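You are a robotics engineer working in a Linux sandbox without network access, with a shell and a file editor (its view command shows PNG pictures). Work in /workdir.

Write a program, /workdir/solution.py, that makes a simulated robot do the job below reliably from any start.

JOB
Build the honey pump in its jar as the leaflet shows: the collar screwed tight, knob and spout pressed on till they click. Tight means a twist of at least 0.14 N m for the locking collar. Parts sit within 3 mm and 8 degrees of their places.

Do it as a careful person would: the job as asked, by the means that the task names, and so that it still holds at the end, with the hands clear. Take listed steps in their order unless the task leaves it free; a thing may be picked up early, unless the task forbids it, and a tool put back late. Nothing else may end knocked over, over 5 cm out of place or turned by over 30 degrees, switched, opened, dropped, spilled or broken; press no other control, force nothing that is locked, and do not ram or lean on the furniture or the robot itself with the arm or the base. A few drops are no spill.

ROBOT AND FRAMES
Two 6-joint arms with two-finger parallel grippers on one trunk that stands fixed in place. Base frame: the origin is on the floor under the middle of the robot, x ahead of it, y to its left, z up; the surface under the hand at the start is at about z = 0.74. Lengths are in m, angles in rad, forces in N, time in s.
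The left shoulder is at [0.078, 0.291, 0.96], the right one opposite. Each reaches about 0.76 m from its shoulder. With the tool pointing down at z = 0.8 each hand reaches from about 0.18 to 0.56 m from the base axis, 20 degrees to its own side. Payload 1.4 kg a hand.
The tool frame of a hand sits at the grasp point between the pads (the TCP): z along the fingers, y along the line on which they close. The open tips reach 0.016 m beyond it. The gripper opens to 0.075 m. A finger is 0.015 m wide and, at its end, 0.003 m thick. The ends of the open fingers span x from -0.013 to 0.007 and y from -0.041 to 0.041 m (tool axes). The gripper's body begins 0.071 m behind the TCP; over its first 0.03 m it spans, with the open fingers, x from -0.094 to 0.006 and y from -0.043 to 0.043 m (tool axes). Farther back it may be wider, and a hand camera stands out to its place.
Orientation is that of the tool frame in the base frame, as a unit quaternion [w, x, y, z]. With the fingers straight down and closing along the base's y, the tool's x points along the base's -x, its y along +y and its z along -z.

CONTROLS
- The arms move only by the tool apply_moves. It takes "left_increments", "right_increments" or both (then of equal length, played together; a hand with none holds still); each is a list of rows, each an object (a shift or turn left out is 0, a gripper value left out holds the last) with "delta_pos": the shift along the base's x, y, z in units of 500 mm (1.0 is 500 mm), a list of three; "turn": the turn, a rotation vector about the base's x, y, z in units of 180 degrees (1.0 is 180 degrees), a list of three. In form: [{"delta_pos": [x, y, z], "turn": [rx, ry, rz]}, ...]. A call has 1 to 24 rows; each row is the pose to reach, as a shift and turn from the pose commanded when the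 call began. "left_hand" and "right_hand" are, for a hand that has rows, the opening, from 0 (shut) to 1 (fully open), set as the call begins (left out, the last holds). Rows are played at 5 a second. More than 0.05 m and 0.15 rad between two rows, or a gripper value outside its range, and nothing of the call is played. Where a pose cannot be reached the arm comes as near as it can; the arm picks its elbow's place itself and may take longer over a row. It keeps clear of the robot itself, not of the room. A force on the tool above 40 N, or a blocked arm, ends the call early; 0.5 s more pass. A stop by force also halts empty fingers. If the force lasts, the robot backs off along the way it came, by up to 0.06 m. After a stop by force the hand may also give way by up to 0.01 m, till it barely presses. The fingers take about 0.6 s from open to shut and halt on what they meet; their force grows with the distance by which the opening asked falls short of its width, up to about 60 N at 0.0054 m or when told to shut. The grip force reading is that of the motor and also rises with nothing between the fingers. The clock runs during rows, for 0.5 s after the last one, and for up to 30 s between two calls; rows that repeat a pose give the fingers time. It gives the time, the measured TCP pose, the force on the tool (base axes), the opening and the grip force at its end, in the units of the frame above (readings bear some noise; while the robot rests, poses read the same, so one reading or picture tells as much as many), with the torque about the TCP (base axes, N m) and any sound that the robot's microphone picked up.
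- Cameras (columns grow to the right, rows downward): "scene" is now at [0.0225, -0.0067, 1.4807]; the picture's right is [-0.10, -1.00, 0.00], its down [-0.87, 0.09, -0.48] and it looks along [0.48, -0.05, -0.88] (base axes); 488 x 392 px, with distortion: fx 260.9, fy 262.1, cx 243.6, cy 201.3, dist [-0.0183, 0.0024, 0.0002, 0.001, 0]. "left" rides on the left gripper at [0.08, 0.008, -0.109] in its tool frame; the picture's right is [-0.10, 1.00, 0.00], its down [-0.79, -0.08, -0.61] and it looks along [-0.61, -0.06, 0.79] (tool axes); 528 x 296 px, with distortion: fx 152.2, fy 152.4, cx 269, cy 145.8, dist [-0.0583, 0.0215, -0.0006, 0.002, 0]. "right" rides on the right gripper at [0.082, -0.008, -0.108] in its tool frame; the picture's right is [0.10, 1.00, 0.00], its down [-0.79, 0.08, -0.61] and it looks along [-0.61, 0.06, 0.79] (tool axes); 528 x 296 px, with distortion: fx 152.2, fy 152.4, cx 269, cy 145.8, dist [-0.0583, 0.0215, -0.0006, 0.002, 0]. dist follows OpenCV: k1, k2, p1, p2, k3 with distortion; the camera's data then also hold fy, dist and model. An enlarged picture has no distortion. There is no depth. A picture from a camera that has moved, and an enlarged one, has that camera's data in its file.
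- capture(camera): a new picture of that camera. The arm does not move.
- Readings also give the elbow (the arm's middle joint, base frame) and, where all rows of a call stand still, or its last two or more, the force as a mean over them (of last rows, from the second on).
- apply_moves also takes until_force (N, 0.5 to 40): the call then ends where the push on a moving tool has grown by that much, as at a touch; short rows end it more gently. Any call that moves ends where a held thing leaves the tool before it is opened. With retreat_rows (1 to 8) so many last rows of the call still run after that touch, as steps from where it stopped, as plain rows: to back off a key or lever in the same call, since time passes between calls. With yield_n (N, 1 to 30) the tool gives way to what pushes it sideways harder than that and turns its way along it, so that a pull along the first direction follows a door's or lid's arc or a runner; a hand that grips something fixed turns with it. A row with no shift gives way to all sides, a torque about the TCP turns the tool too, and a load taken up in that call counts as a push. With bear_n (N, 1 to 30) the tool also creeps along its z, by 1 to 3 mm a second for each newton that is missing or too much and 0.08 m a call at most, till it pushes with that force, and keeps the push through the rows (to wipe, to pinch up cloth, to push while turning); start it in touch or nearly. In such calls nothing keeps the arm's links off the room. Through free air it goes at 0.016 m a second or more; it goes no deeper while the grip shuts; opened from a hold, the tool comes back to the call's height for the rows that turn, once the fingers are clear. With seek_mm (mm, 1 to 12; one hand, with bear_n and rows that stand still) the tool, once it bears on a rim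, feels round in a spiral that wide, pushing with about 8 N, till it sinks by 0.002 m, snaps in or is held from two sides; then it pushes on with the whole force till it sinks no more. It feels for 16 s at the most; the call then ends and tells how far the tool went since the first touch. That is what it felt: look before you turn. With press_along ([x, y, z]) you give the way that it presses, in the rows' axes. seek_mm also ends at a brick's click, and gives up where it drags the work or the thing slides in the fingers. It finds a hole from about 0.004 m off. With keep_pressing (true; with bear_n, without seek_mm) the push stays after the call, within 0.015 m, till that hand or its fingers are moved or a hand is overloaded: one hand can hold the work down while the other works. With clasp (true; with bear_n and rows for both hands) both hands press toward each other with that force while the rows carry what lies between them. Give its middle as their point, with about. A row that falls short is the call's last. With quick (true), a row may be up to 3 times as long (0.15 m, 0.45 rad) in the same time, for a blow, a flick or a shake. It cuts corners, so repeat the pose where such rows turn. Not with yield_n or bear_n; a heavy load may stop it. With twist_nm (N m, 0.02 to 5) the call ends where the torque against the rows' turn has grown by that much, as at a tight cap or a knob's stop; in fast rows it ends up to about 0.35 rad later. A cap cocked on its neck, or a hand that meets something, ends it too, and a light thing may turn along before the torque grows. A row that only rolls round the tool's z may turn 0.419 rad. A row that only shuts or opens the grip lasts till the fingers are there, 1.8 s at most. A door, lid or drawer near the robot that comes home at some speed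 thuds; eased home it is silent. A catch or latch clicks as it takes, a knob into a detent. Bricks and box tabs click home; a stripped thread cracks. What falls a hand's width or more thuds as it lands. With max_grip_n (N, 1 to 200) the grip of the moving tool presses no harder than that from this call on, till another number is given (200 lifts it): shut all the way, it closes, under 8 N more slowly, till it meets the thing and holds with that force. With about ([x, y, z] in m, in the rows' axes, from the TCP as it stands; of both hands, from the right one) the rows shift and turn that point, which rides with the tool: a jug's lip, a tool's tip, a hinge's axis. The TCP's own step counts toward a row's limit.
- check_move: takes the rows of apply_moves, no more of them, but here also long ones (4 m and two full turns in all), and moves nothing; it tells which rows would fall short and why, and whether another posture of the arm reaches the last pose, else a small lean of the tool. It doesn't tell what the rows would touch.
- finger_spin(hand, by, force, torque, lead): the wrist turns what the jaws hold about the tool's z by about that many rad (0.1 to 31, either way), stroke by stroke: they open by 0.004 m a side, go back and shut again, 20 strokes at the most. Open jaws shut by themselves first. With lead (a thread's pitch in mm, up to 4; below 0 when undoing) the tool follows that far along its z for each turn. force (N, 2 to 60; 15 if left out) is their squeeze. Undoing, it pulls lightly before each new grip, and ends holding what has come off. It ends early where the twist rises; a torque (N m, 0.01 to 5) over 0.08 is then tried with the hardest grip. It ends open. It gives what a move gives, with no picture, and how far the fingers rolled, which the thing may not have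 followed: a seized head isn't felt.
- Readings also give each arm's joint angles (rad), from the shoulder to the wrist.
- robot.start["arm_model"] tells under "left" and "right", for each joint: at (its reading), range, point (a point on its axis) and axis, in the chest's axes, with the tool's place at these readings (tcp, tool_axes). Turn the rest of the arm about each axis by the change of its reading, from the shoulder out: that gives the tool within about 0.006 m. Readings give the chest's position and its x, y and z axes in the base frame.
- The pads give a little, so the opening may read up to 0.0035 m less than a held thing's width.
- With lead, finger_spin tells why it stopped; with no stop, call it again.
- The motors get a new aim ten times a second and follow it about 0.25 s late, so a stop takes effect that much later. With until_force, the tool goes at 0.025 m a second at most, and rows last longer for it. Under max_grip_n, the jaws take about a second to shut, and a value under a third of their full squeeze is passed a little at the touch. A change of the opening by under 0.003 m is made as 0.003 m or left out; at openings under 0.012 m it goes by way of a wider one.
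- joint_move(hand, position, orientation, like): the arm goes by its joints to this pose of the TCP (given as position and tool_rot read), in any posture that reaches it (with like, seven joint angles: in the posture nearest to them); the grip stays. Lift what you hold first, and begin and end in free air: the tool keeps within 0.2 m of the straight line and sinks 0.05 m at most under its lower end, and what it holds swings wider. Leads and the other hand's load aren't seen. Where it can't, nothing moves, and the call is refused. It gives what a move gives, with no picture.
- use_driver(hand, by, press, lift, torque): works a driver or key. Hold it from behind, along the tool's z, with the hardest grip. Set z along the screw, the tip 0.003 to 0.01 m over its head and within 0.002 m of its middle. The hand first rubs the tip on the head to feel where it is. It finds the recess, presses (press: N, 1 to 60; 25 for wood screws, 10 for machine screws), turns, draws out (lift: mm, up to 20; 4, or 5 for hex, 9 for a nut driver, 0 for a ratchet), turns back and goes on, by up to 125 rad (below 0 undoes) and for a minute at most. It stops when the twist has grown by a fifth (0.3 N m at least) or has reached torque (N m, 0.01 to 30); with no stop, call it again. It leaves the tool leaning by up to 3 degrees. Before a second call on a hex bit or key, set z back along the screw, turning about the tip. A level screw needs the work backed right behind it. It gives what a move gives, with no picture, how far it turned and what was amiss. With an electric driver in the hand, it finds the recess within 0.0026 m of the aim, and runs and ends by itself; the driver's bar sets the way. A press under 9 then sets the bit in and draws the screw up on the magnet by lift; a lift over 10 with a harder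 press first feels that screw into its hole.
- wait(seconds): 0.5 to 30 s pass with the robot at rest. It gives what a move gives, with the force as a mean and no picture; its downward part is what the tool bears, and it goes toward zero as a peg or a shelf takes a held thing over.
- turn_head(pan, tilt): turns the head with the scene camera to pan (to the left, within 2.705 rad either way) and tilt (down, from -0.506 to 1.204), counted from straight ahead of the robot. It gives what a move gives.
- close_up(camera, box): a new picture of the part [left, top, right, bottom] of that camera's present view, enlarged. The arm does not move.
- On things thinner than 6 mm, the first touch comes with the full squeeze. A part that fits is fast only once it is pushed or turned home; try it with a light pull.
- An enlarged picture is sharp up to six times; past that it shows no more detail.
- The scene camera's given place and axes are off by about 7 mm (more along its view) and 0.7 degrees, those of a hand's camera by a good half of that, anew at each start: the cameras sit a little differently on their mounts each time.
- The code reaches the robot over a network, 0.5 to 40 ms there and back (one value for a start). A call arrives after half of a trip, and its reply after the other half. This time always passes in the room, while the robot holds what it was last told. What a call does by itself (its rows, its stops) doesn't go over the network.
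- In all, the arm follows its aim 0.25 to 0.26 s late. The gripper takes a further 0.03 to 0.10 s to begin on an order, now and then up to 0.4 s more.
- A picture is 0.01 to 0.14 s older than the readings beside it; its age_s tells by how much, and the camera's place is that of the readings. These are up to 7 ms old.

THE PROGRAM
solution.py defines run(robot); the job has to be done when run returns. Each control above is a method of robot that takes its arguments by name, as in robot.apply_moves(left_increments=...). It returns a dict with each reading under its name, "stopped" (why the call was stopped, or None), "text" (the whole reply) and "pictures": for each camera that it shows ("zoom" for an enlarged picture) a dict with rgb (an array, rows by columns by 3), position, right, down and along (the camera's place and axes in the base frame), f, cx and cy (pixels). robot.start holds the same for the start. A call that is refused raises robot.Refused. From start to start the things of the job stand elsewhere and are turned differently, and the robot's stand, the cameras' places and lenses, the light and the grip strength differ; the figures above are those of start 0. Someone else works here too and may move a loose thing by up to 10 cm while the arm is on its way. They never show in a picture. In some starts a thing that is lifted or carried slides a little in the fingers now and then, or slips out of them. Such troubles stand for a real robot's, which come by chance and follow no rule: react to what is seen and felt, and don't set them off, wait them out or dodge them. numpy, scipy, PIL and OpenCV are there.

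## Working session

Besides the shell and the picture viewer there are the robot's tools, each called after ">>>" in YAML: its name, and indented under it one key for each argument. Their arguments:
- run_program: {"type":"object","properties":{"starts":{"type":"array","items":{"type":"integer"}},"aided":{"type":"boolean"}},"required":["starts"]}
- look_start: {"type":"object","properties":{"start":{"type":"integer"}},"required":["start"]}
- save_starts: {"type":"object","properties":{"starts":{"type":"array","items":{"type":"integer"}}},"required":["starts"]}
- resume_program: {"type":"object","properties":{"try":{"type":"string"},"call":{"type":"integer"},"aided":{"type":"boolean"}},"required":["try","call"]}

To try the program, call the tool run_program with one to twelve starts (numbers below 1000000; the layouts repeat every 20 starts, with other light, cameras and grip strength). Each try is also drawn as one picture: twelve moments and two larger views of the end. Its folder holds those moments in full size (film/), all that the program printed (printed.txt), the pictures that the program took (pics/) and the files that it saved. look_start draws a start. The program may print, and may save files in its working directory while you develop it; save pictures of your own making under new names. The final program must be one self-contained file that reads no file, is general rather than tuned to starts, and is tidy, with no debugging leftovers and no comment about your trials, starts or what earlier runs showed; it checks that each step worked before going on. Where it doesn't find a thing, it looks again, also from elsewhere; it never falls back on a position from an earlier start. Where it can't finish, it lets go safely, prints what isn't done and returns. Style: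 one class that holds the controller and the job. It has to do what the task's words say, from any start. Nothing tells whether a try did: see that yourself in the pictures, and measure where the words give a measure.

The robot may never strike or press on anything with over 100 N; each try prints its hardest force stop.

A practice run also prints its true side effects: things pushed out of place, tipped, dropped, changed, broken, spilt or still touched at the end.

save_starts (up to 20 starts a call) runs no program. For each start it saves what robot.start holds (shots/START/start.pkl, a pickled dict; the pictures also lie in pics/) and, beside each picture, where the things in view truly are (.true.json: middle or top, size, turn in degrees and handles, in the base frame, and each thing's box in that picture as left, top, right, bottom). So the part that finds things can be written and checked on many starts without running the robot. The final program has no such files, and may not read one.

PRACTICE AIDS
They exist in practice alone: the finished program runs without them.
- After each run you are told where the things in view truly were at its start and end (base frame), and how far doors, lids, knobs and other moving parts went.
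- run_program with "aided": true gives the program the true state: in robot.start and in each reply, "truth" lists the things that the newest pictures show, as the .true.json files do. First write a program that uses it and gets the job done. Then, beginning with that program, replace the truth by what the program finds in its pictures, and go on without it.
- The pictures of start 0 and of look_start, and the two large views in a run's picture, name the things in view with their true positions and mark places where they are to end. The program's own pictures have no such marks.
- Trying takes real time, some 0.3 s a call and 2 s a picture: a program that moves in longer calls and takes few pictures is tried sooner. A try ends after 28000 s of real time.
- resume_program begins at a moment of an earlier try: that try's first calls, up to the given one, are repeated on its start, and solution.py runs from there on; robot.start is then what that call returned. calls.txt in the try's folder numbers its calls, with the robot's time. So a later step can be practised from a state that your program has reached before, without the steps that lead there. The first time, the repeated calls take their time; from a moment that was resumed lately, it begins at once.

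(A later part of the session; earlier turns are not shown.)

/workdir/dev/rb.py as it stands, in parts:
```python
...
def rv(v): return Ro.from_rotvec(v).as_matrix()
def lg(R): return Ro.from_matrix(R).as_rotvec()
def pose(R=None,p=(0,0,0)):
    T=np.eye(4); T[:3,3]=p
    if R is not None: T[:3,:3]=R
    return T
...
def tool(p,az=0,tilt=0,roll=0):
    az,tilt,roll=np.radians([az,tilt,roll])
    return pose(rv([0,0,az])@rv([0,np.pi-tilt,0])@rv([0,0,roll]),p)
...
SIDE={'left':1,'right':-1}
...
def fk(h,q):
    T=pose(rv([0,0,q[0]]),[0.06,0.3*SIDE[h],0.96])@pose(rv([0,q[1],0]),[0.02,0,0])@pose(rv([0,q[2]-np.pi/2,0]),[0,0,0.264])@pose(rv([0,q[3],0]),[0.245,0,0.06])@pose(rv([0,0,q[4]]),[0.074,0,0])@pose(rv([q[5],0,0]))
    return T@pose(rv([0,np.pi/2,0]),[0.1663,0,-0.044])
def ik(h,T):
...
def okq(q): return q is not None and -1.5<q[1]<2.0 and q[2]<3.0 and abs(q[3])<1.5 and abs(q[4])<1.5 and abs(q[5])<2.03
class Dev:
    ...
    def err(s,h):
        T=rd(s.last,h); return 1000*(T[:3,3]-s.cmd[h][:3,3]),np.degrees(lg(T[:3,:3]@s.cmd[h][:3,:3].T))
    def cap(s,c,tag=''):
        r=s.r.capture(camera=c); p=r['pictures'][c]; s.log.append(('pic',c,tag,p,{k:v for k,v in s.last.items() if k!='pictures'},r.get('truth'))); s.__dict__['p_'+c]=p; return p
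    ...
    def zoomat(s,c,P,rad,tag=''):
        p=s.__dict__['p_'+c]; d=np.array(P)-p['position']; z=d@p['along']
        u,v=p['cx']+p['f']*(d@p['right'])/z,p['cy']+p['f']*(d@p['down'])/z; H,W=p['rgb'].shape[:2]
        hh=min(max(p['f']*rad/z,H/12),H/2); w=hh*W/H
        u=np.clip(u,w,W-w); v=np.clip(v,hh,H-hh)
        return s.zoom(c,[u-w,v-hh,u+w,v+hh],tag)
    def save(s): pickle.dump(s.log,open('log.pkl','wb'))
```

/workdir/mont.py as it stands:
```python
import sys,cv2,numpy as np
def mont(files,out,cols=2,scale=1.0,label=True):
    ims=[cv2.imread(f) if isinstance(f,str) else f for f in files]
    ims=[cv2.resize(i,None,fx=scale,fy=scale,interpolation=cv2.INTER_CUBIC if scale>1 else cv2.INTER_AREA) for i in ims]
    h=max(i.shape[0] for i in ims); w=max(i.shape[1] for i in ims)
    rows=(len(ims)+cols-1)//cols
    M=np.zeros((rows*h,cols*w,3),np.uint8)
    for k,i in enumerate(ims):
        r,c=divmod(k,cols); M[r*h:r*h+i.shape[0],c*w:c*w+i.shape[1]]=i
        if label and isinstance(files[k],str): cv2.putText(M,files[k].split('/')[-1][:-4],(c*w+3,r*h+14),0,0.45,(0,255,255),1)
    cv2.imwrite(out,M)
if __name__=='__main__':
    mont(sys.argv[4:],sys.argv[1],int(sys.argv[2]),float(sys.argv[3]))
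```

>>> run_program:
  starts: [1]
  aided: true

```text
start 1: the program ran to its end; ended at 55 s after 66 calls; force stops 0; side effects: none; picture: runs/007_start1/film.png
truly, at the start (base frame, m): pump body middle [0.669, 0.083, 0.81], turned 71.0 degrees; valve ball middle [0.44, 0.12, 0.768], turned -90.0 degrees; valve ball middle [0.44, 0.03, 0.768], turned -90.0 degrees; pump spring middle [0.477, 0.053, 0.781], turned 20.0 degrees; pump plunger middle [0.496, 0.197, 0.782], turned 69.0 degrees; jar lid middle [0.547, -0.312, 0.768], turned 93.0 degrees; portion ring middle [0.381, -0.305, 0.745], turned 59.0 degrees; locking collar middle [0.45, -0.331, 0.767], turned -20.0 degrees; pump knob middle [0.385, -0.04, 0.761], turned -153.0 degrees; pump spout middle [0.392, -0.21, 0.766], turned 19.0 degrees; honey jar middle [0.565, -0.085, 0.799], turned -90.0 degrees; pump board middle [0.535, -0.085, 0.77], turned -90.0 degrees
truly, at the end (base frame, m): pump body middle [0.669, 0.083, 0.81], turned 71.0 degrees; valve ball middle [0.44, 0.03, 0.768], turned -90.0 degrees; pump spring middle [0.477, 0.053, 0.781], turned 20.0 degrees; pump plunger middle [0.496, 0.197, 0.782], turned 69.0 degrees; jar lid middle [0.547, -0.312, 0.768], turned 93.0 degrees; portion ring middle [0.381, -0.305, 0.745], turned 59.0 degrees; locking collar middle [0.45, -0.331, 0.767], turned -20.0 degrees; pump knob middle [0.385, -0.04, 0.761], turned -153.0 degrees; pump spout middle [0.392, -0.21, 0.766], turned 19.0 degrees; honey jar middle [0.565, -0.085, 0.799], turned -90.0 degrees; pump board middle [0.535, -0.085, 0.77], turned -90.0 degrees; green staff t-shirt middle [0.55, -0.505, 0.784], its own corners (two of the hem, then the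 upper outer ends) [[0.454, -0.523, 0.742], [0.565, -0.489, 0.741], [0.456, -0.603, 0.749], [0.474, -0.443, 0.741]], the middle of its top edge [0.656, -0.535, 0.746], 12% lying open
-87.8238] [-0.2, -0.6, 1.0] [0.0, 0.03, -0.03]
0 -1 [-43.5 -69.3  45.1] [  14.8186 -100.2316  -87.8238] [0.1, -0.1, -1.5] [0.03, 0.01, -0.02]
0 -1 [-43.1 -69.4  45.2] [  14.8199 -100.3215  -87.8944] [0.5, 0.3, 0.4] [-0.02, 0.03, 0.0]
1 1 [-42.7 -68.7  45.1] [  14.957  -100.2547  -87.7856] [0.9, 0.0, -0.3] [0.01, 0.04, 0.01]
1 1 [-42.7 -69.3  45. ] [  14.8186 -100.2316  -87.8238] [0.2, 0.3, -0.7] [0.04, 0.02, -0.02]
1 1 [-42.7 -69.8  45. ] [  14.8186 -100.2316  -87.8238] [-0.1, 0.6, -0.1] [-0.06, 0.02, -0.03]
1 1 [-42.6 -69.9  45. ] [  14.8186 -100.2316  -87.8238] [1.1, -0.3, 1.1] [0.01, 0.02, 0.02]
1 1 [-42.6 -70.4  44.9] [  14.9556 -100.1649  -87.7149] [0.1, -1.0, -0.3] [0.02, -0.01, 0.03]
1 1 [-42.3 -69.6  45. ] [  14.9556 -100.1649  -87.7149] [-0.5, -0.3, -0.2] [0.0, 0.01, -0.01]
1 -1 [-42.7 -70.   45.2] [  15.0953 -100.2778  -87.7472] [0.0, 0.7, 0.7] [0.01, 0.01, 0.04]
1 -1 [-42.6 -69.2  45.2] [  15.0953 -100.2778  -87.7472] [-0.1, 0.3, -0.5] [0.01, 0.02, 0.01]
1 -1 [-42.9 -69.2  45.2] [  14.957  -100.2547  -87.7856] [1.5, 0.6, -0.1] [-0.02, 0.02, 0.0]
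1 -1 [-43.  -68.9  45.2] [  14.957  -100.2547  -87.7856] [0.6, 0.5, 0.1] [0.01, -0.03, -0.01]
1 -1 [-43.  -68.7  45.5] [  14.957  -100.2547  -87.7856] [1.3, 0.7, -0.5] [0.04, 0.02, 0.01]
1 -1 [-43.2 -68.5  45.5] [  14.8199 -100.3215  -87.8944] [0.4, 0.6, -0.5] [0.04, 0.0, -0.02]
2 1 [-43.2 -68.5  45. ] [  14.8199 -100.3215  -87.8944] [0.7, 0.0, -0.7] [0.01, -0.04, -0.05]
2 1 [-43.3 -68.5  44.5] [  14.8199 -100.3215  -87.8944] [1.2, 0.3, -1.3] [-0.01, 0.0, -0.04]
2 1 [-43.6 -69.   45. ] [  15.0357 -100.5843  -87.7386] [0.3, 0.2, -0.1] [0.01, -0.02, 0.01]
2 1 [-43.6 -68.8  44.4] [  15.0357 -100.5843  -87.7386] [0.3, 0.6, -0.5] [-0.04, 0.01, -0.01]
2 1 [-43.7 -68.9  44.4] [  14.8972 -100.5613  -87.7769] [-0.4, 0.5, -0.9] [0.0, -0.01, -0.03]
2 1 [-43.7 -68.9  43.9] [  14.8972 -100.5613  -87.7769] [0.1, 0.6, -1.0] [-0.04, -0.05, 0.0]
2 -1 [-43.7 -69.   44.4] [  14.8972 -100.5613  -87.7769] [0.1, 0.1, -0.6] [0.01, -0.04, -0.01]
2 -1 [-43.7 -69.   44.9] [  14.8972 -100.5613  -87.7769] [0.0, -0.4, -1.0] [-0.03, -0.01, -0.02]
2 -1 [-43.6 -68.5  45.3] [  14.8972 -100.5613  -87.7769] [0.3, 0.7, 0.7] [-0.02, -0.03, 0.03]
2 -1 [-43.5 -68.6  45. ] [  14.8199 -100.3215  -87.8944] [0.1, 0.1, 0.4] [0.01, 0.0, -0.02]
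2 -1 [-43.5 -69.   45.6] [  14.8186 -100.2316  -87.8238] [-0.6, 0.3, -0.1] [0.02, 0.02, -0.06]
2 -1 [-43.6 -69.   46.1] [  14.8186 -100.2316  -87.8238] [0.1, 0.3, 0.6] [-0.01, -0.01, 0.01]
45.093074560165405
```

```bash
cd /workdir; R=runs/007_start1; head -42 $R/printed.txt | cut -c1-400; ls $R $R/pics | tr '\n' ' '; python3 - <<'E'
import pickle
L=pickle.load(open('/workdir/runs/007_start1/log.pkl','rb'))
for e in [e for e in L if e[0]=='go'][:5]: print(e[2]['text'].replace('\n',' | ')[:1200]); print()
E
```

```text
/workdir/runs/007_start1 2 ['Refused', 'start']
[[ 0.      0.003  -0.0015  0.0001]
 [ 0.003  -0.      0.0012  0.    ]
 [ 0.0015  0.0012  0.     -0.0003]
 [ 0.      0.      0.      0.    ]] [ 0.0016 -0.0007 -0.0007  0.0007 -0.0018 -0.0015]
[[-0.     -0.     -0.0002  0.0001]
 [-0.0001 -0.      0.0005  0.0003]
 [ 0.0002  0.0005  0.     -0.0001]
 [ 0.      0.      0.      0.    ]] [-0.0003 -0.0007  0.0005  0.0003 -0.0005 -0.0003]
time_s: 5.2
left_position: [0.3523, 0.1246, 1.0037]
left_tool_rot: [0.502, 0.498, 0.512, -0.488]
left_wrist_force: [-0.4, 0.9, 1.0]
left_ft_torque: [0.0, 0.02, 0.04]
left_width: 0.0751
left_grasp_force: 0.0
left_joint angles: [0.035, -0.021, 0.0, 2.464, -0.552, 0.066, -0.325]
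left_elbow: [0.0752, 0.2989, 1.224]
left hand out of reach, approached as far as the arm can: row 22 (row 22: joint 5 at its end (1 is at the shoulder); short by 0.004 m and 0.017 rad)
right_position: [0.2995, -0.3488, 1.019]
right_tool_rot: [0.002, 0.0, 1.0, 0.002]
right_wrist_force: [-0.8, 1.2, -0.6]
right_ft_torque: [-0.02, -0.03, 0.02]
right_width: 0.0751
right_grasp_force: 0.2
right_joint angles: [-0.173, 0.066, 0.0, 1.602, 1.471, 1.567, -0.173]
right_elbow: [0.0969, -0.306, 1.223]
left joints allow a turn about the tool's z of: [1.92, -2.443]
right joints allow a turn about the tool's z of: [2.269, -1.92]
chest position: [0.0002, -0.0, 0.96]
chest axes: [[1.0, 0.0, 0.0], [0.0, 1.0, 0.0], [0.0, 0.0, 1.0]]
head pan, tilt: [-0.093, 1.004]
(array([-0.4, -3.1, -0.1]), array([-0.495 , -0.1568, -0.4308]))
(array([-6.6,  2.4,  0.4]), array([ 1.4606, -7.7086, -0.2434]))
(array([-1.5,  1.1,  1.5]), array([-0.4055, -7.3801,  0.4055]))
(array([-43.7, -68.9,  46.2]), array([  14.7875, -100.5695,  -87.9675]))
0.038 0.0
0.0149 0.0
0.0 42.4
0 1 [-43.3 -68.4  45.6] [  14.957  -100.2547  -87.7856] [0.1, 1.1, 0.1] [-0.05, 0.0, 0.02]
0 1 [-43.8 -68.5  45.6] [  14.957  -100.2547  -87.7856] [0.6, 0.7, -0.2] [-0.01, 0.03, -0.02]
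0 1 [-44.3 -68.3  45.4] [  14.957  -100.2547  -87.7856] [0.3, 0.4, 0.2] [0.03, -0.01, -0.01]
runs/007_start1: calls.txt film film.png log.pkl pics printed.txt solution.py  runs/007_start1/pics: 000_left.json 000_left.png 000_right.json 000_right.png 000_scene.json 000_scene.png 003_scene.json 003_scene.png 004_zoom.json 004_zoom.png 006_right.json 006_right.png 007_zoom.json 007_zoom.png 008_left.json 008_left.png 011_scene.json 011_scene.png 012_zoom.json 012_zoom.png 013_zoom.json 013_zoom.png 014_right.json 014_right.png 015_zoom.json 015_zoom.png 019_scene.json 019_scene.png 020_zoom.json 020_zoom.png 023_left.json 023_left.png 024_zoom.json 024_zoom.png 026_left.json 026_left.png 027_zoom.json 027_zoom.png 030_left.json 030_left.png 031_zoom.json 031_zoom.png 033_left.json 033_left.png 034_zoom.json 034_zoom.png time_s: 5.2 | left_position: [0.3523, 0.1246, 1.0037] | left_tool_rot: [0.502, 0.498, 0.512, -0.488] | left_wrist_force: [-0.4, 0.9, 1.0] | left_ft_torque: [0.0, 0.02, 0.04] | left_width: 0.0751 | left_grasp_force: 0.0 | left_joint angles: [0.035, -0.021, 0.0, 2.464, -0.552, 0.066, -0.325] | left_elbow: [0.0752, 0.2989, 1.224] | left hand out of reach, approached as far as the arm can: row 22 (row 22: joint 5 at its end (1 is at the shoulder); short by 0.004 m and 0.017 rad) | right_position: [0.2995, -0.3488, 1.019] | right_tool_rot: [0.002, 0.0, 1.0, 0.002] | right_wrist_force: [-0.8, 1.2, -0.6] | right_ft_torque: [-0.02, -0.03, 0.02] | right_width: 0.0751 | right_grasp_force: 0.2 | right_joint angles: [-0.173, 0.066, 0.0, 1.602, 1.471, 1.567, -0.173] | right_elbow: [0.0969, -0.306, 1.223] | left joints allow a turn about the tool's z of: [1.92, -2.443] | right joints allow a turn about the tool's z of: [2.269, -1.92] | chest position: [0.0002, -0.0, 0.96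] | chest axes: [[1.0, 0.0, 0.0], [0.0, 1.0, 0.0], [0.0, 0.0, 1.0]] | head pan, tilt: [-0.093, 1.004]

time_s: 9.4 | left_position: [0.352, 0.1243, 1.0039] | left_tool_rot: [0.502, 0.499, 0.51, -0.488] | left_wrist_force: [-0.4, 0.4, 0.7] | left_ft_torque: [0.03, 0.03, 0.02] | left_width: 0.0751 | left_grasp_force: 0.0 | left_joint angles: [0.037, -0.017, 0.0, 2.473, -0.586, 0.066, -0.298] | left_elbow: [0.0752, 0.2989, 1.224] | right_position: [0.4496, -0.1531, 0.9899] | right_tool_rot: [0.298, -0.64, 0.644, 0.294] | right_wrist_force: [-1.7, -0.3, -0.9] | right_ft_torque: [-0.02, 0.02, -0.02] | right_width: 0.0751 | right_grasp_force: 0.1 | right_joint angles: [0.126, 0.421, 0.0, 1.377, 1.187, 0.717, -1.367] | right_elbow: [0.1869, -0.2838, 1.2011] | right joints allow a turn about the tool's z of: [3.491, -0.524] | chest position: [0.0002, -0.0, 0.96] | chest axes: [[1.0, 0.0, 0.0], [0.0, 1.0, 0.0], [0.0, 0.0, 1.0]] | head pan, tilt: [-0.093, 1.004]

time_s: 13.1 | left_position: [0.3734, 0.1224, 1.0004] | left_tool_rot: [0.046, 0.049, 0.714, -0.696] | left_wrist_force: [-1.3, -0.3, 0.8] | left_ft_torque: [-0.01, -0.02, 0.01] | left_width: 0.0751 | left_grasp_force: 0.1 | left_joint angles: [0.033, 0.311, 0.0, 2.145, -0.168, 0.038, 0.717] | left_elbow: [0.161, 0.297, 1.2108] | left hand out of reach, approached as far as the arm can: row 15 (row 15: joint 5 at its end (1 is at the shoulder); short by 0.003 m and 0.052 rad) | right_position: [0.4498, -0.153, 0.9901] | right_tool_rot: [0.298, -0.64, 0.644, 0.294] | right_wrist_force: [-0.9, 0.1, -0.4] | right_ft_torque: [-0.04, -0.01, -0.04] | right_width: 0.0751 | right_grasp_force: 0.0 | right_joint angles: [0.126, 0.421, 0.0, 1.377, 1.187, 0.717, -1.367] | right_elbow: [0.1869, -0.2838, 1.2011] | left joints allow a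 turn about the tool's z of: [3.142, -1.571] | chest position: [0.0002, -0.0, 0.96] | chest axes: [[1.0, 0.0, 0.0], [0.0, 1.0, 0.0], [0.0, 0.0, 1.0]] | head pan, tilt: [-0.093, 1.004]

time_s: 21.1 | left_position: [0.2985, 0.1211, 1.0015] | left_tool_rot: [0.708, 0.703, -0.043, 0.048] | left_wrist_force: [-0.6, 0.5, 0.8] | left_ft_torque: [-0.04, 0.04, 0.0] | left_width: 0.0751 | left_grasp_force: 0.1 | left_joint angles: [0.066, 0.033, 0.0, 2.978, -1.525, 0.075, -1.616] | left_elbow: [0.0889, 0.2979, 1.224] | right_position: [0.4497, -0.1525, 0.9904] | right_tool_rot: [0.299, -0.641, 0.644, 0.294] | right_wrist_force: [-1.5, -0.4, -1.0] | right_ft_torque: [0.0, -0.03, -0.02] | right_width: 0.0751 | right_grasp_force: 0.0 | right_joint angles: [0.127, 0.421, 0.0, 1.374, 1.189, 0.717, -1.367] | right_elbow: [0.1869, -0.2838, 1.2011] | left joints allow a turn about the tool's z of: [0.0, 0.0] | chest position: [0.0002, -0.0, 0.96] | chest axes: [[1.0, 0.0, 0.0], [0.0, 1.0, 0.0], [0.0, 0.0, 1.0]] | head pan, tilt: [-0.093, 1.004]

time_s: 23.2 | left_position: [0.3063, 0.1311, 0.9962] | left_tool_rot: [0.711, 0.696, 0.096, 0.041] | left_wrist_force: [0.9, -0.8, -1.5] | left_ft_torque: [0.0, -0.04, -0.01] | left_width: 0.0751 | left_grasp_force: 0.1 | left_joint angles: [0.082, -0.115, 0.0, 3.054, -1.417, 0.278, -1.445] | left_elbow: [0.0501, 0.301, 1.222] | left hand out of reach, approached as far as the arm can: row 1 (row 1: joint 3 at its end (1 is at the shoulder); short by 0.002 m and 0.052 rad) | right_position: [0.4272, -0.185, 0.9929] | right_tool_rot: [0.26, -0.565, 0.736, 0.269] | right_wrist_force: [1.9, -0.9, 0.7] | right_ft_torque: [0.02, 0.02, 0.02] | right_width: 0.0751 | right_grasp_force: 0.1 | right_joint angles: [0.084, 0.305, 0.0, 1.491, 1.159, 0.822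, -1.15] | right_elbow: [0.159, -0.2922, 1.2121] | left joints allow a turn about the tool's z of: [0.0, -3.316] | right joints allow a turn about the tool's z of: [3.316, -0.873] | chest position: [0.0002, -0.0, 0.96] | chest axes: [[1.0, 0.0, 0.0], [0.0, 1.0, 0.0], [0.0, 0.0, 1.0]] | head pan, tilt: [-0.093, 1.004]
```

```bash
cd /workdir; P=runs/007_start1/pics; python3 mont.py /tmp/a.png 3 1.2 $P/{003_scene,004_zoom,007_zoom,012_zoom,013_zoom,015_zoom,020_zoom,023_left,024_zoom,027_zoom,031_zoom,034_zoom}.png
```

```text
(no output)
```

View /tmp/a.png

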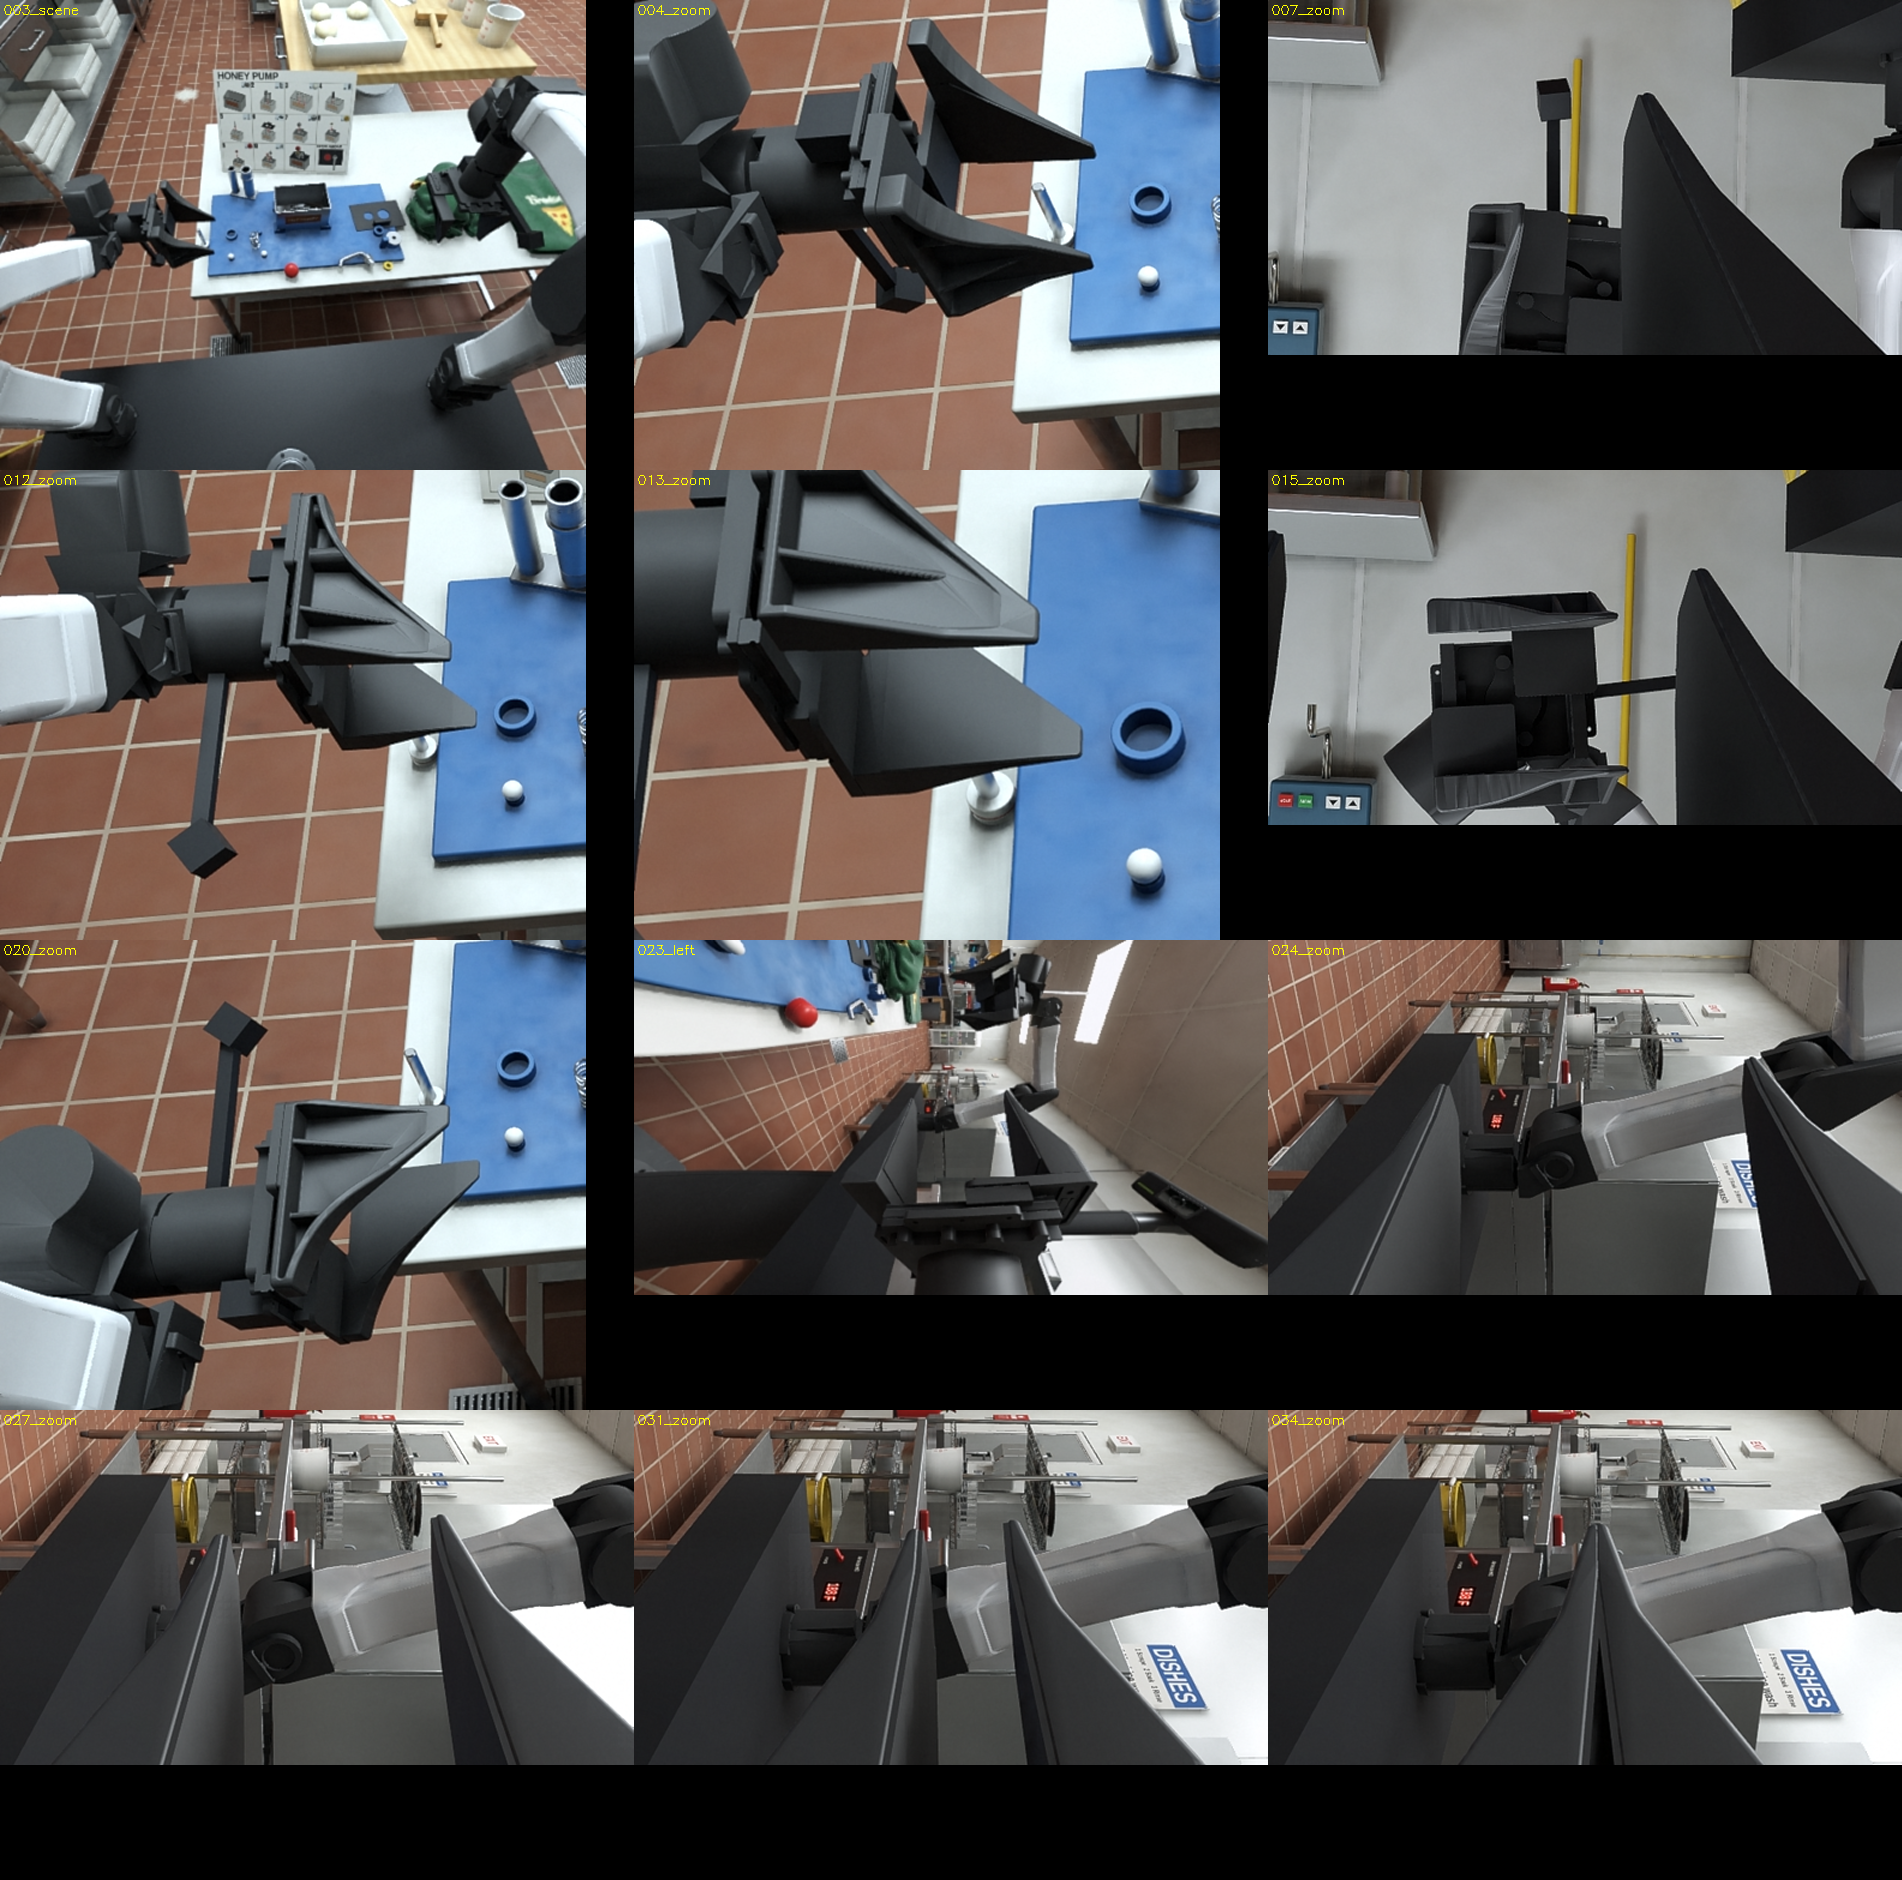

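```bash
cd /workdir; cat >> dev/rb.py <<'E'
def goq(s,hold=0,kw={},**tg):
    Q={h:(ik(h,s.cmd[h]),ik(h,T)) for h,T in tg.items()}
    n=1
    while True:
        P={h:[fk(h,a+(b-a)*i/n) for i in range(n+1)] for h,(a,b) in Q.items()}
        if all(np.linalg.norm(A[:3,3]-B[:3,3])<0.035 and np.linalg.norm(lg(A[:3,:3]@B[:3,:3].T))<0.12 for p in P.values() for A,B in zip(p,p[1:])): break
        n+=1
    for h in P: P[h]=P[h][1:]+[P[h][-1]]*hold
    for k in range(0,n+hold,20):
        a={h+'_increments':[{'delta_pos':list(map(float,(T[:3,3]-s.cmd[h][:3,3])/0.5)),'turn':list(map(float,lg(T[:3,:3]@s.cmd[h][:3,:3].T)/np.pi))} for T in p[k:k+20]] for h,p in P.items()}
        r=s.r.apply_moves(**a,**kw); s.last=r
        for h,p in P.items(): s.cmd[h]=p[k:k+20][-1]
        if r['stopped'] or 'out of reach' in r['text']: print('STOPPED',r['stopped'],[l for l in r['text'].split('\n') if 'reach' in l])
    s.log.append(('go',dict(tg),r)); return r
Dev.goq=goq
CAM=np.array([0.081,0,-0.109])
def lookpose(h,P,az,el,dist,zmin=0.89):
    best=None
    d=np.array([np.cos(np.radians(az))*np.cos(np.radians(el)),np.sin(np.radians(az))*np.cos(np.radians(el)),-np.sin(np.radians(el))])
    for dd in np.arange(dist,dist+0.2,0.01):
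        for roll in [0,30,-30,60,-60,90,-90,120,-120]:
            R=tool([0,0,0],az,90-el,roll)[:3,:3]@rv([0,np.radians(10),0])
            T=pose(R,np.array(P)-d*dd-R@CAM)
            pts=np.array([[0,.045,.016],[0,-.045,.016],[.09,0,-.12],[-.09,.05,-.07],[-.09,-.05,-.07]])@R.T+T[:3,3]
            if pts[:,2].min()>zmin and pts[:,0].min()>0.2 and okq(ik(h,T)): return T
PARK={'left':tool([0.25,0.5,1.02]),'right':tool([0.25,-0.5,1.02])}
E
cat > solution.py <<'E'
import sys,os; sys.path.insert(0,'/workdir/dev')
from rb import *
def run(robot):
    d=Dev(robot); t=time.time()
    d.goq(**PARK)
    d.cap('scene','full')
    tr={}
    for x in d.log[-1][-1]: tr[x['name'].split()[-1]]=x
    J=np.array(tr['jar']['centre'])
    for dy in(-0.19,0,0.19): d.zoomat('scene',J+[-0.03,dy,-0.03],0.14,'board')
    for k,x in tr.items():
        if k not in('board','t-shirt'): d.zoomat('scene',x['centre'],max(x['size'])*0.6,k)
    for h,names in (('left',['body','plunger','spring','knob','jar']),('right',['jar','lid','collar','ring','spout','knob'])):
        for k in names:
            P=np.array(tr[k]['centre']); a0=np.degrees(np.arctan2(P[1]-0.3*SIDE[h],P[0]-0.06))
            for az,el in ((0,85),(0,60),(-60,50),(60,50),(0,35),(0,15)):
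                T=lookpose(h,P,a0+az,el,0.14,0.89)
                if T is None: print(h,k,az,el,'none'); continue
                d.goq(**{h:T},hold=1); print(h,k,az,el,*d.err(h))
                d.cap(h,'full'); d.zoomat(h,P,max(tr[k]['size'])*0.6+0.012,k)
        d.goq(**{h:PARK[h]})
    print(time.time()-t)
    d.save()
E
```

```text
(no output)
```

>>> run_program:
  starts: [1]
  aided: true

```text
start 1: the program crashed; ended at 3 s after 2 calls; force stops 0; side effects: none; picture: runs/008_start1/film.png
truly, at the start (base frame, m): pump body middle [0.669, 0.083, 0.81], turned 71.0 degrees; valve ball middle [0.44, 0.12, 0.768], turned -90.0 degrees; valve ball middle [0.44, 0.03, 0.768], turned -90.0 degrees; pump spring middle [0.477, 0.053, 0.781], turned 20.0 degrees; pump plunger middle [0.496, 0.197, 0.782], turned 69.0 degrees; jar lid middle [0.547, -0.312, 0.768], turned 93.0 degrees; portion ring middle [0.381, -0.305, 0.745], turned 59.0 degrees; locking collar middle [0.45, -0.331, 0.767], turned -20.0 degrees; pump knob middle [0.385, -0.04, 0.761], turned -153.0 degrees; pump spout middle [0.392, -0.21, 0.766], turned 19.0 degrees; honey jar middle [0.565, -0.085, 0.799], turned -90.0 degrees; pump board middle [0.535, -0.085, 0.77], turned -90.0 degrees
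truly, at the end (base frame, m): pump body middle [0.669, 0.083, 0.81], turned 71.0 degrees; valve ball middle [0.44, 0.12, 0.768], turned -90.0 degrees; valve ball middle [0.44, 0.03, 0.768], turned -90.0 degrees; pump spring middle [0.477, 0.053, 0.781], turned 20.0 degrees; pump plunger middle [0.496, 0.197, 0.782], turned 69.0 degrees; jar lid middle [0.547, -0.312, 0.768], turned 93.0 degrees; portion ring middle [0.381, -0.305, 0.745], turned 59.0 degrees; locking collar middle [0.45, -0.331, 0.767], turned -20.0 degrees; pump knob middle [0.385, -0.04, 0.761], turned -153.0 degrees; pump spout middle [0.392, -0.21, 0.766], turned 19.0 degrees; green staff t-shirt middle [0.55, -0.505, 0.784], its own corners (two of the hem, then the upper outer ends) [[0.454, -0.523, 0.742], [0.565, -0.489, 0.741], [0.456, -0.603, 0.749], [0.474, -0.443, 0.741]], the middle of its top edge [0.656, -0.535, 0.746], 12% lying open
Traceback (most recent call last):
  File "solution.py", line 9, in run
    J=np.array(tr['jar']['centre'])
               ~~^^^^^^^
KeyError: 'jar'
```

```bash
cd /workdir; sed -i "s/    J=np.array(tr\['jar'\]\['centre'\])/    print(list(tr)); J=np.array(tr['board']['centre'])+[0.03,0,0.029]; tr['jar']=dict(centre=J,size=[0.15])/" solution.py
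```

```text
(no output)
```

>>> run_program:
  starts: [1]
  aided: true

```text
start 1: the program crashed; ended at 3 s after 2 calls; force stops 0; side effects: none; picture: runs/009_start1/film.png
truly, at the start (base frame, m): pump body middle [0.669, 0.083, 0.81], turned 71.0 degrees; valve ball middle [0.44, 0.12, 0.768], turned -90.0 degrees; valve ball middle [0.44, 0.03, 0.768], turned -90.0 degrees; pump spring middle [0.477, 0.053, 0.781], turned 20.0 degrees; pump plunger middle [0.496, 0.197, 0.782], turned 69.0 degrees; jar lid middle [0.547, -0.312, 0.768], turned 93.0 degrees; portion ring middle [0.381, -0.305, 0.745], turned 59.0 degrees; locking collar middle [0.45, -0.331, 0.767], turned -20.0 degrees; pump knob middle [0.385, -0.04, 0.761], turned -153.0 degrees; pump spout middle [0.392, -0.21, 0.766], turned 19.0 degrees; honey jar middle [0.565, -0.085, 0.799], turned -90.0 degrees; pump board middle [0.535, -0.085, 0.77], turned -90.0 degrees
truly, at the end (base frame, m): pump body middle [0.669, 0.083, 0.81], turned 71.0 degrees; valve ball middle [0.44, 0.12, 0.768], turned -90.0 degrees; valve ball middle [0.44, 0.03, 0.768], turned -90.0 degrees; pump spring middle [0.477, 0.053, 0.781], turned 20.0 degrees; pump plunger middle [0.496, 0.197, 0.782], turned 69.0 degrees; jar lid middle [0.547, -0.312, 0.768], turned 93.0 degrees; portion ring middle [0.381, -0.305, 0.745], turned 59.0 degrees; locking collar middle [0.45, -0.331, 0.767], turned -20.0 degrees; pump knob middle [0.385, -0.04, 0.761], turned -153.0 degrees; pump spout middle [0.392, -0.21, 0.766], turned 19.0 degrees; green staff t-shirt middle [0.55, -0.505, 0.784], its own corners (two of the hem, then the upper outer ends) [[0.454, -0.523, 0.742], [0.565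, -0.489, 0.741], [0.456, -0.603, 0.749], [0.474, -0.443, 0.741]], the middle of its top edge [0.656, -0.535, 0.746], 12% lying open
['body', 'ball', 'spring', 'plunger', 'lid', 'ring', 'collar', 'knob', 'spout', 't-shirt']
Traceback (most recent call last):
  File "solution.py", line 9, in run
    print(list(tr)); J=np.array(tr['board']['centre'])+[0.03,0,0.029]; tr['jar']=dict(centre=J,size=[0.15])
                                ~~^^^^^^^^^
KeyError: 'board'
```

```bash
cd /workdir; sed -i "s/for x in d.log\[-1\]\[-1\]:/for x in robot.start['truth']+d.log[-1][-1]:/" solution.py
```

```text
(no output)
```

>>> run_program:
  starts: [1]
  aided: true

```text
start 1: the program ran to its end; ended at 184 s after 163 calls; force stops 0; side effects: none; picture: runs/010_start1/film.png
truly, at the start (base frame, m): pump body middle [0.669, 0.083, 0.81], turned 71.0 degrees; valve ball middle [0.44, 0.12, 0.768], turned -90.0 degrees; valve ball middle [0.44, 0.03, 0.768], turned -90.0 degrees; pump spring middle [0.477, 0.053, 0.781], turned 20.0 degrees; pump plunger middle [0.496, 0.197, 0.782], turned 69.0 degrees; jar lid middle [0.547, -0.312, 0.768], turned 93.0 degrees; portion ring middle [0.381, -0.305, 0.745], turned 59.0 degrees; locking collar middle [0.45, -0.331, 0.767], turned -20.0 degrees; pump knob middle [0.385, -0.04, 0.761], turned -153.0 degrees; pump spout middle [0.392, -0.21, 0.766], turned 19.0 degrees; honey jar middle [0.565, -0.085, 0.799], turned -90.0 degrees; pump board middle [0.535, -0.085, 0.77], turned -90.0 degrees
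truly, at the end (base frame, m): pump body middle [0.669, 0.083, 0.81], turned 71.0 degrees; valve ball middle [0.44, 0.12, 0.768], turned -90.0 degrees; valve ball middle [0.44, 0.03, 0.768], turned -90.0 degrees; pump spring middle [0.477, 0.053, 0.781], turned 20.0 degrees; pump plunger middle [0.496, 0.197, 0.782], turned 69.0 degrees; jar lid middle [0.547, -0.312, 0.768], turned 93.0 degrees; portion ring middle [0.381, -0.305, 0.745], turned 59.0 degrees; locking collar middle [0.45, -0.331, 0.767], turned -20.0 degrees; pump knob middle [0.385, -0.04, 0.761], turned -153.0 degrees; pump spout middle [0.392, -0.21, 0.766], turned 19.0 degrees; green staff t-shirt middle [0.55, -0.505, 0.784], its own corners (two of the hem, then the upper outer ends) [[0.454, -0.523, 0.742], [0.565, -0.489, 0.741], [0.456, -0.603, 0.749], [0.474, -0.443, 0.741]], the middle of its top edge [0.656, -0.535, 0.746], 12% lying open
491  0.4332 -0.534 ]
left knob -60 50 [ 0.0838 -0.171   2.7252] [-0.0236 -0.8655  0.1851]
left knob 60 50 [1.3668 0.7657 1.8252] [-0.1699  0.2283 -0.3111]
left knob 0 35 [-1.3483 -0.2818 -4.1024] [0.607  0.4688 0.4493]
left knob 0 15 none
left jar 0 85 none
left jar 0 60 [0.2705 0.4407 4.3169] [-1.4694 -0.1159  0.6332]
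left jar -60 50 none
left jar 60 50 none
left jar 0 35 [ -1.3273   0.5941 -11.4878] [ 1.4996  0.5754 -0.178 ]
left jar 0 15 none
right jar 0 85 [-3.8468 -3.3004  2.7122] [-0.5113  0.0713 -0.0682]
right jar 0 60 [ 0.7551 -0.3164  4.7126] [ 0.7108 -0.1414 -0.3581]
right jar -60 50 [-0.952  -0.1386 -7.6144] [-0.2907  1.4211  0.3918]
right jar 60 50 [-1.0693  0.1276 -6.7144] [-0.5894  0.7646 -0.1554]
right jar 0 35 [-0.302  -0.7345 -6.3878] [-0.0539  1.0812  0.3685]
right jar 0 15 none
right lid 0 85 [-0.6547  0.4043  2.775 ] [-0.7097 -0.6265  0.6432]
right lid 0 60 [-1.4988  0.3141 -7.5835] [ 0.9364  1.1014 -0.5211]
right lid -60 50 [ 1.8499 -0.1537 -2.6143] [ 0.5945 -0.1042  0.2148]
right lid 60 50 [-1.712   1.4657 -2.7143] [-0.4215  0.705  -0.2164]
right lid 0 35 [ 0.5944 -0.8387 -3.4666] [0.5137 1.0503 0.5022]
right lid 0 15 none
right collar 0 85 [-0.225  -0.      2.6236] [-0.5446 -0.5406  0.5991]
right collar 0 60 [-1.3318  0.7805 -3.2835] [ 0.9292  0.8308 -0.536 ]
right collar -60 50 [0.894  0.2507 1.7857] [ 0.6157 -0.531   0.1928]
right collar 60 50 [-0.3585 -0.0072  0.4857] [-0.4925 -0.0882 -0.1927]
right collar 0 35 [ 0.1478 -0.2794 -0.0666] [0.3435 0.4257 0.463 ]
right collar 0 15 none
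right ring 0 85 [-0.7825 -0.6713  1.7103] [ 0.5116 -0.7618 -0.3923]
right ring 0 60 [ 0.1015 -0.2144 -0.8642] [ 0.2961  0.5458 -0.103 ]
right ring -60 50 [-0.7834 -0.5444  0.0043] [ 0.4634  0.0102 -0.083 ]
right ring 60 50 [-1.0908  0.6826 -1.0957] [-0.5337  0.2502  0.1019]
right ring 0 35 none
right ring 0 15 none
right spout 0 85 [-1.2407 -0.7978  2.4342] [ 0.6247 -0.5204  0.1152]
right spout 0 60 [ 0.6005  0.7363 -1.9835] [-0.154   0.9215  0.2381]
right spout -60 50 [-0.5768 -0.4477 -0.5748] [0.7236 0.1264 0.1989]
right spout 60 50 [-2.0262  0.4613 -0.5748] [-0.6525  0.2032 -0.355 ]
right spout 0 35 none
right spout 0 15 none
right knob 0 85 [ 2.7328 -0.197   2.5236] [ 0.8558 -0.4337  0.2139]
right knob 0 60 [ 0.4661  0.3729 -3.6437] [ 0.1701  1.296  -0.375 ]
right knob -60 50 [0.8644 0.2425 2.8252] [0.9269 0.0001 0.1137]
right knob 60 50 [-1.1956 -0.2075  0.6252] [-0.3859 -0.3118 -0.0838]
right knob 0 35 none
right knob 0 15 none
138.70687127113342
```

```bash
cd /workdir; cat > dev/show.py <<'E'
import sys,pickle,cv2; sys.path.insert(0,'/workdir')
from mont import mont
def pics(run):
    return [e for e in pickle.load(open(f'/workdir/runs/{run}/log.pkl','rb')) if e[0]=='pic']
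if __name__=='__main__':
    P=pics(sys.argv[1]); tags=sys.argv[5].split(','); ims=[]
    for i,e in enumerate(P):
        if (e[2] in tags and e[1]!='scene') or str(i) in tags:
            im=e[3]['rgb'][:,:,::-1].copy(); cv2.putText(im,f'{i} {e[1]}',(3,14),0,0.45,(0,255,255),1); ims.append(im)
    mont(ims,sys.argv[2],int(sys.argv[3]),float(sys.argv[4]))
E
python3 dev/show.py 010_start1 /tmp/a.png 3 1.1 body,jar,plunger; python3 dev/show.py 010_start1 /tmp/b.png 3 1.1 spout,collar,lid
```

```text
(no output)
```

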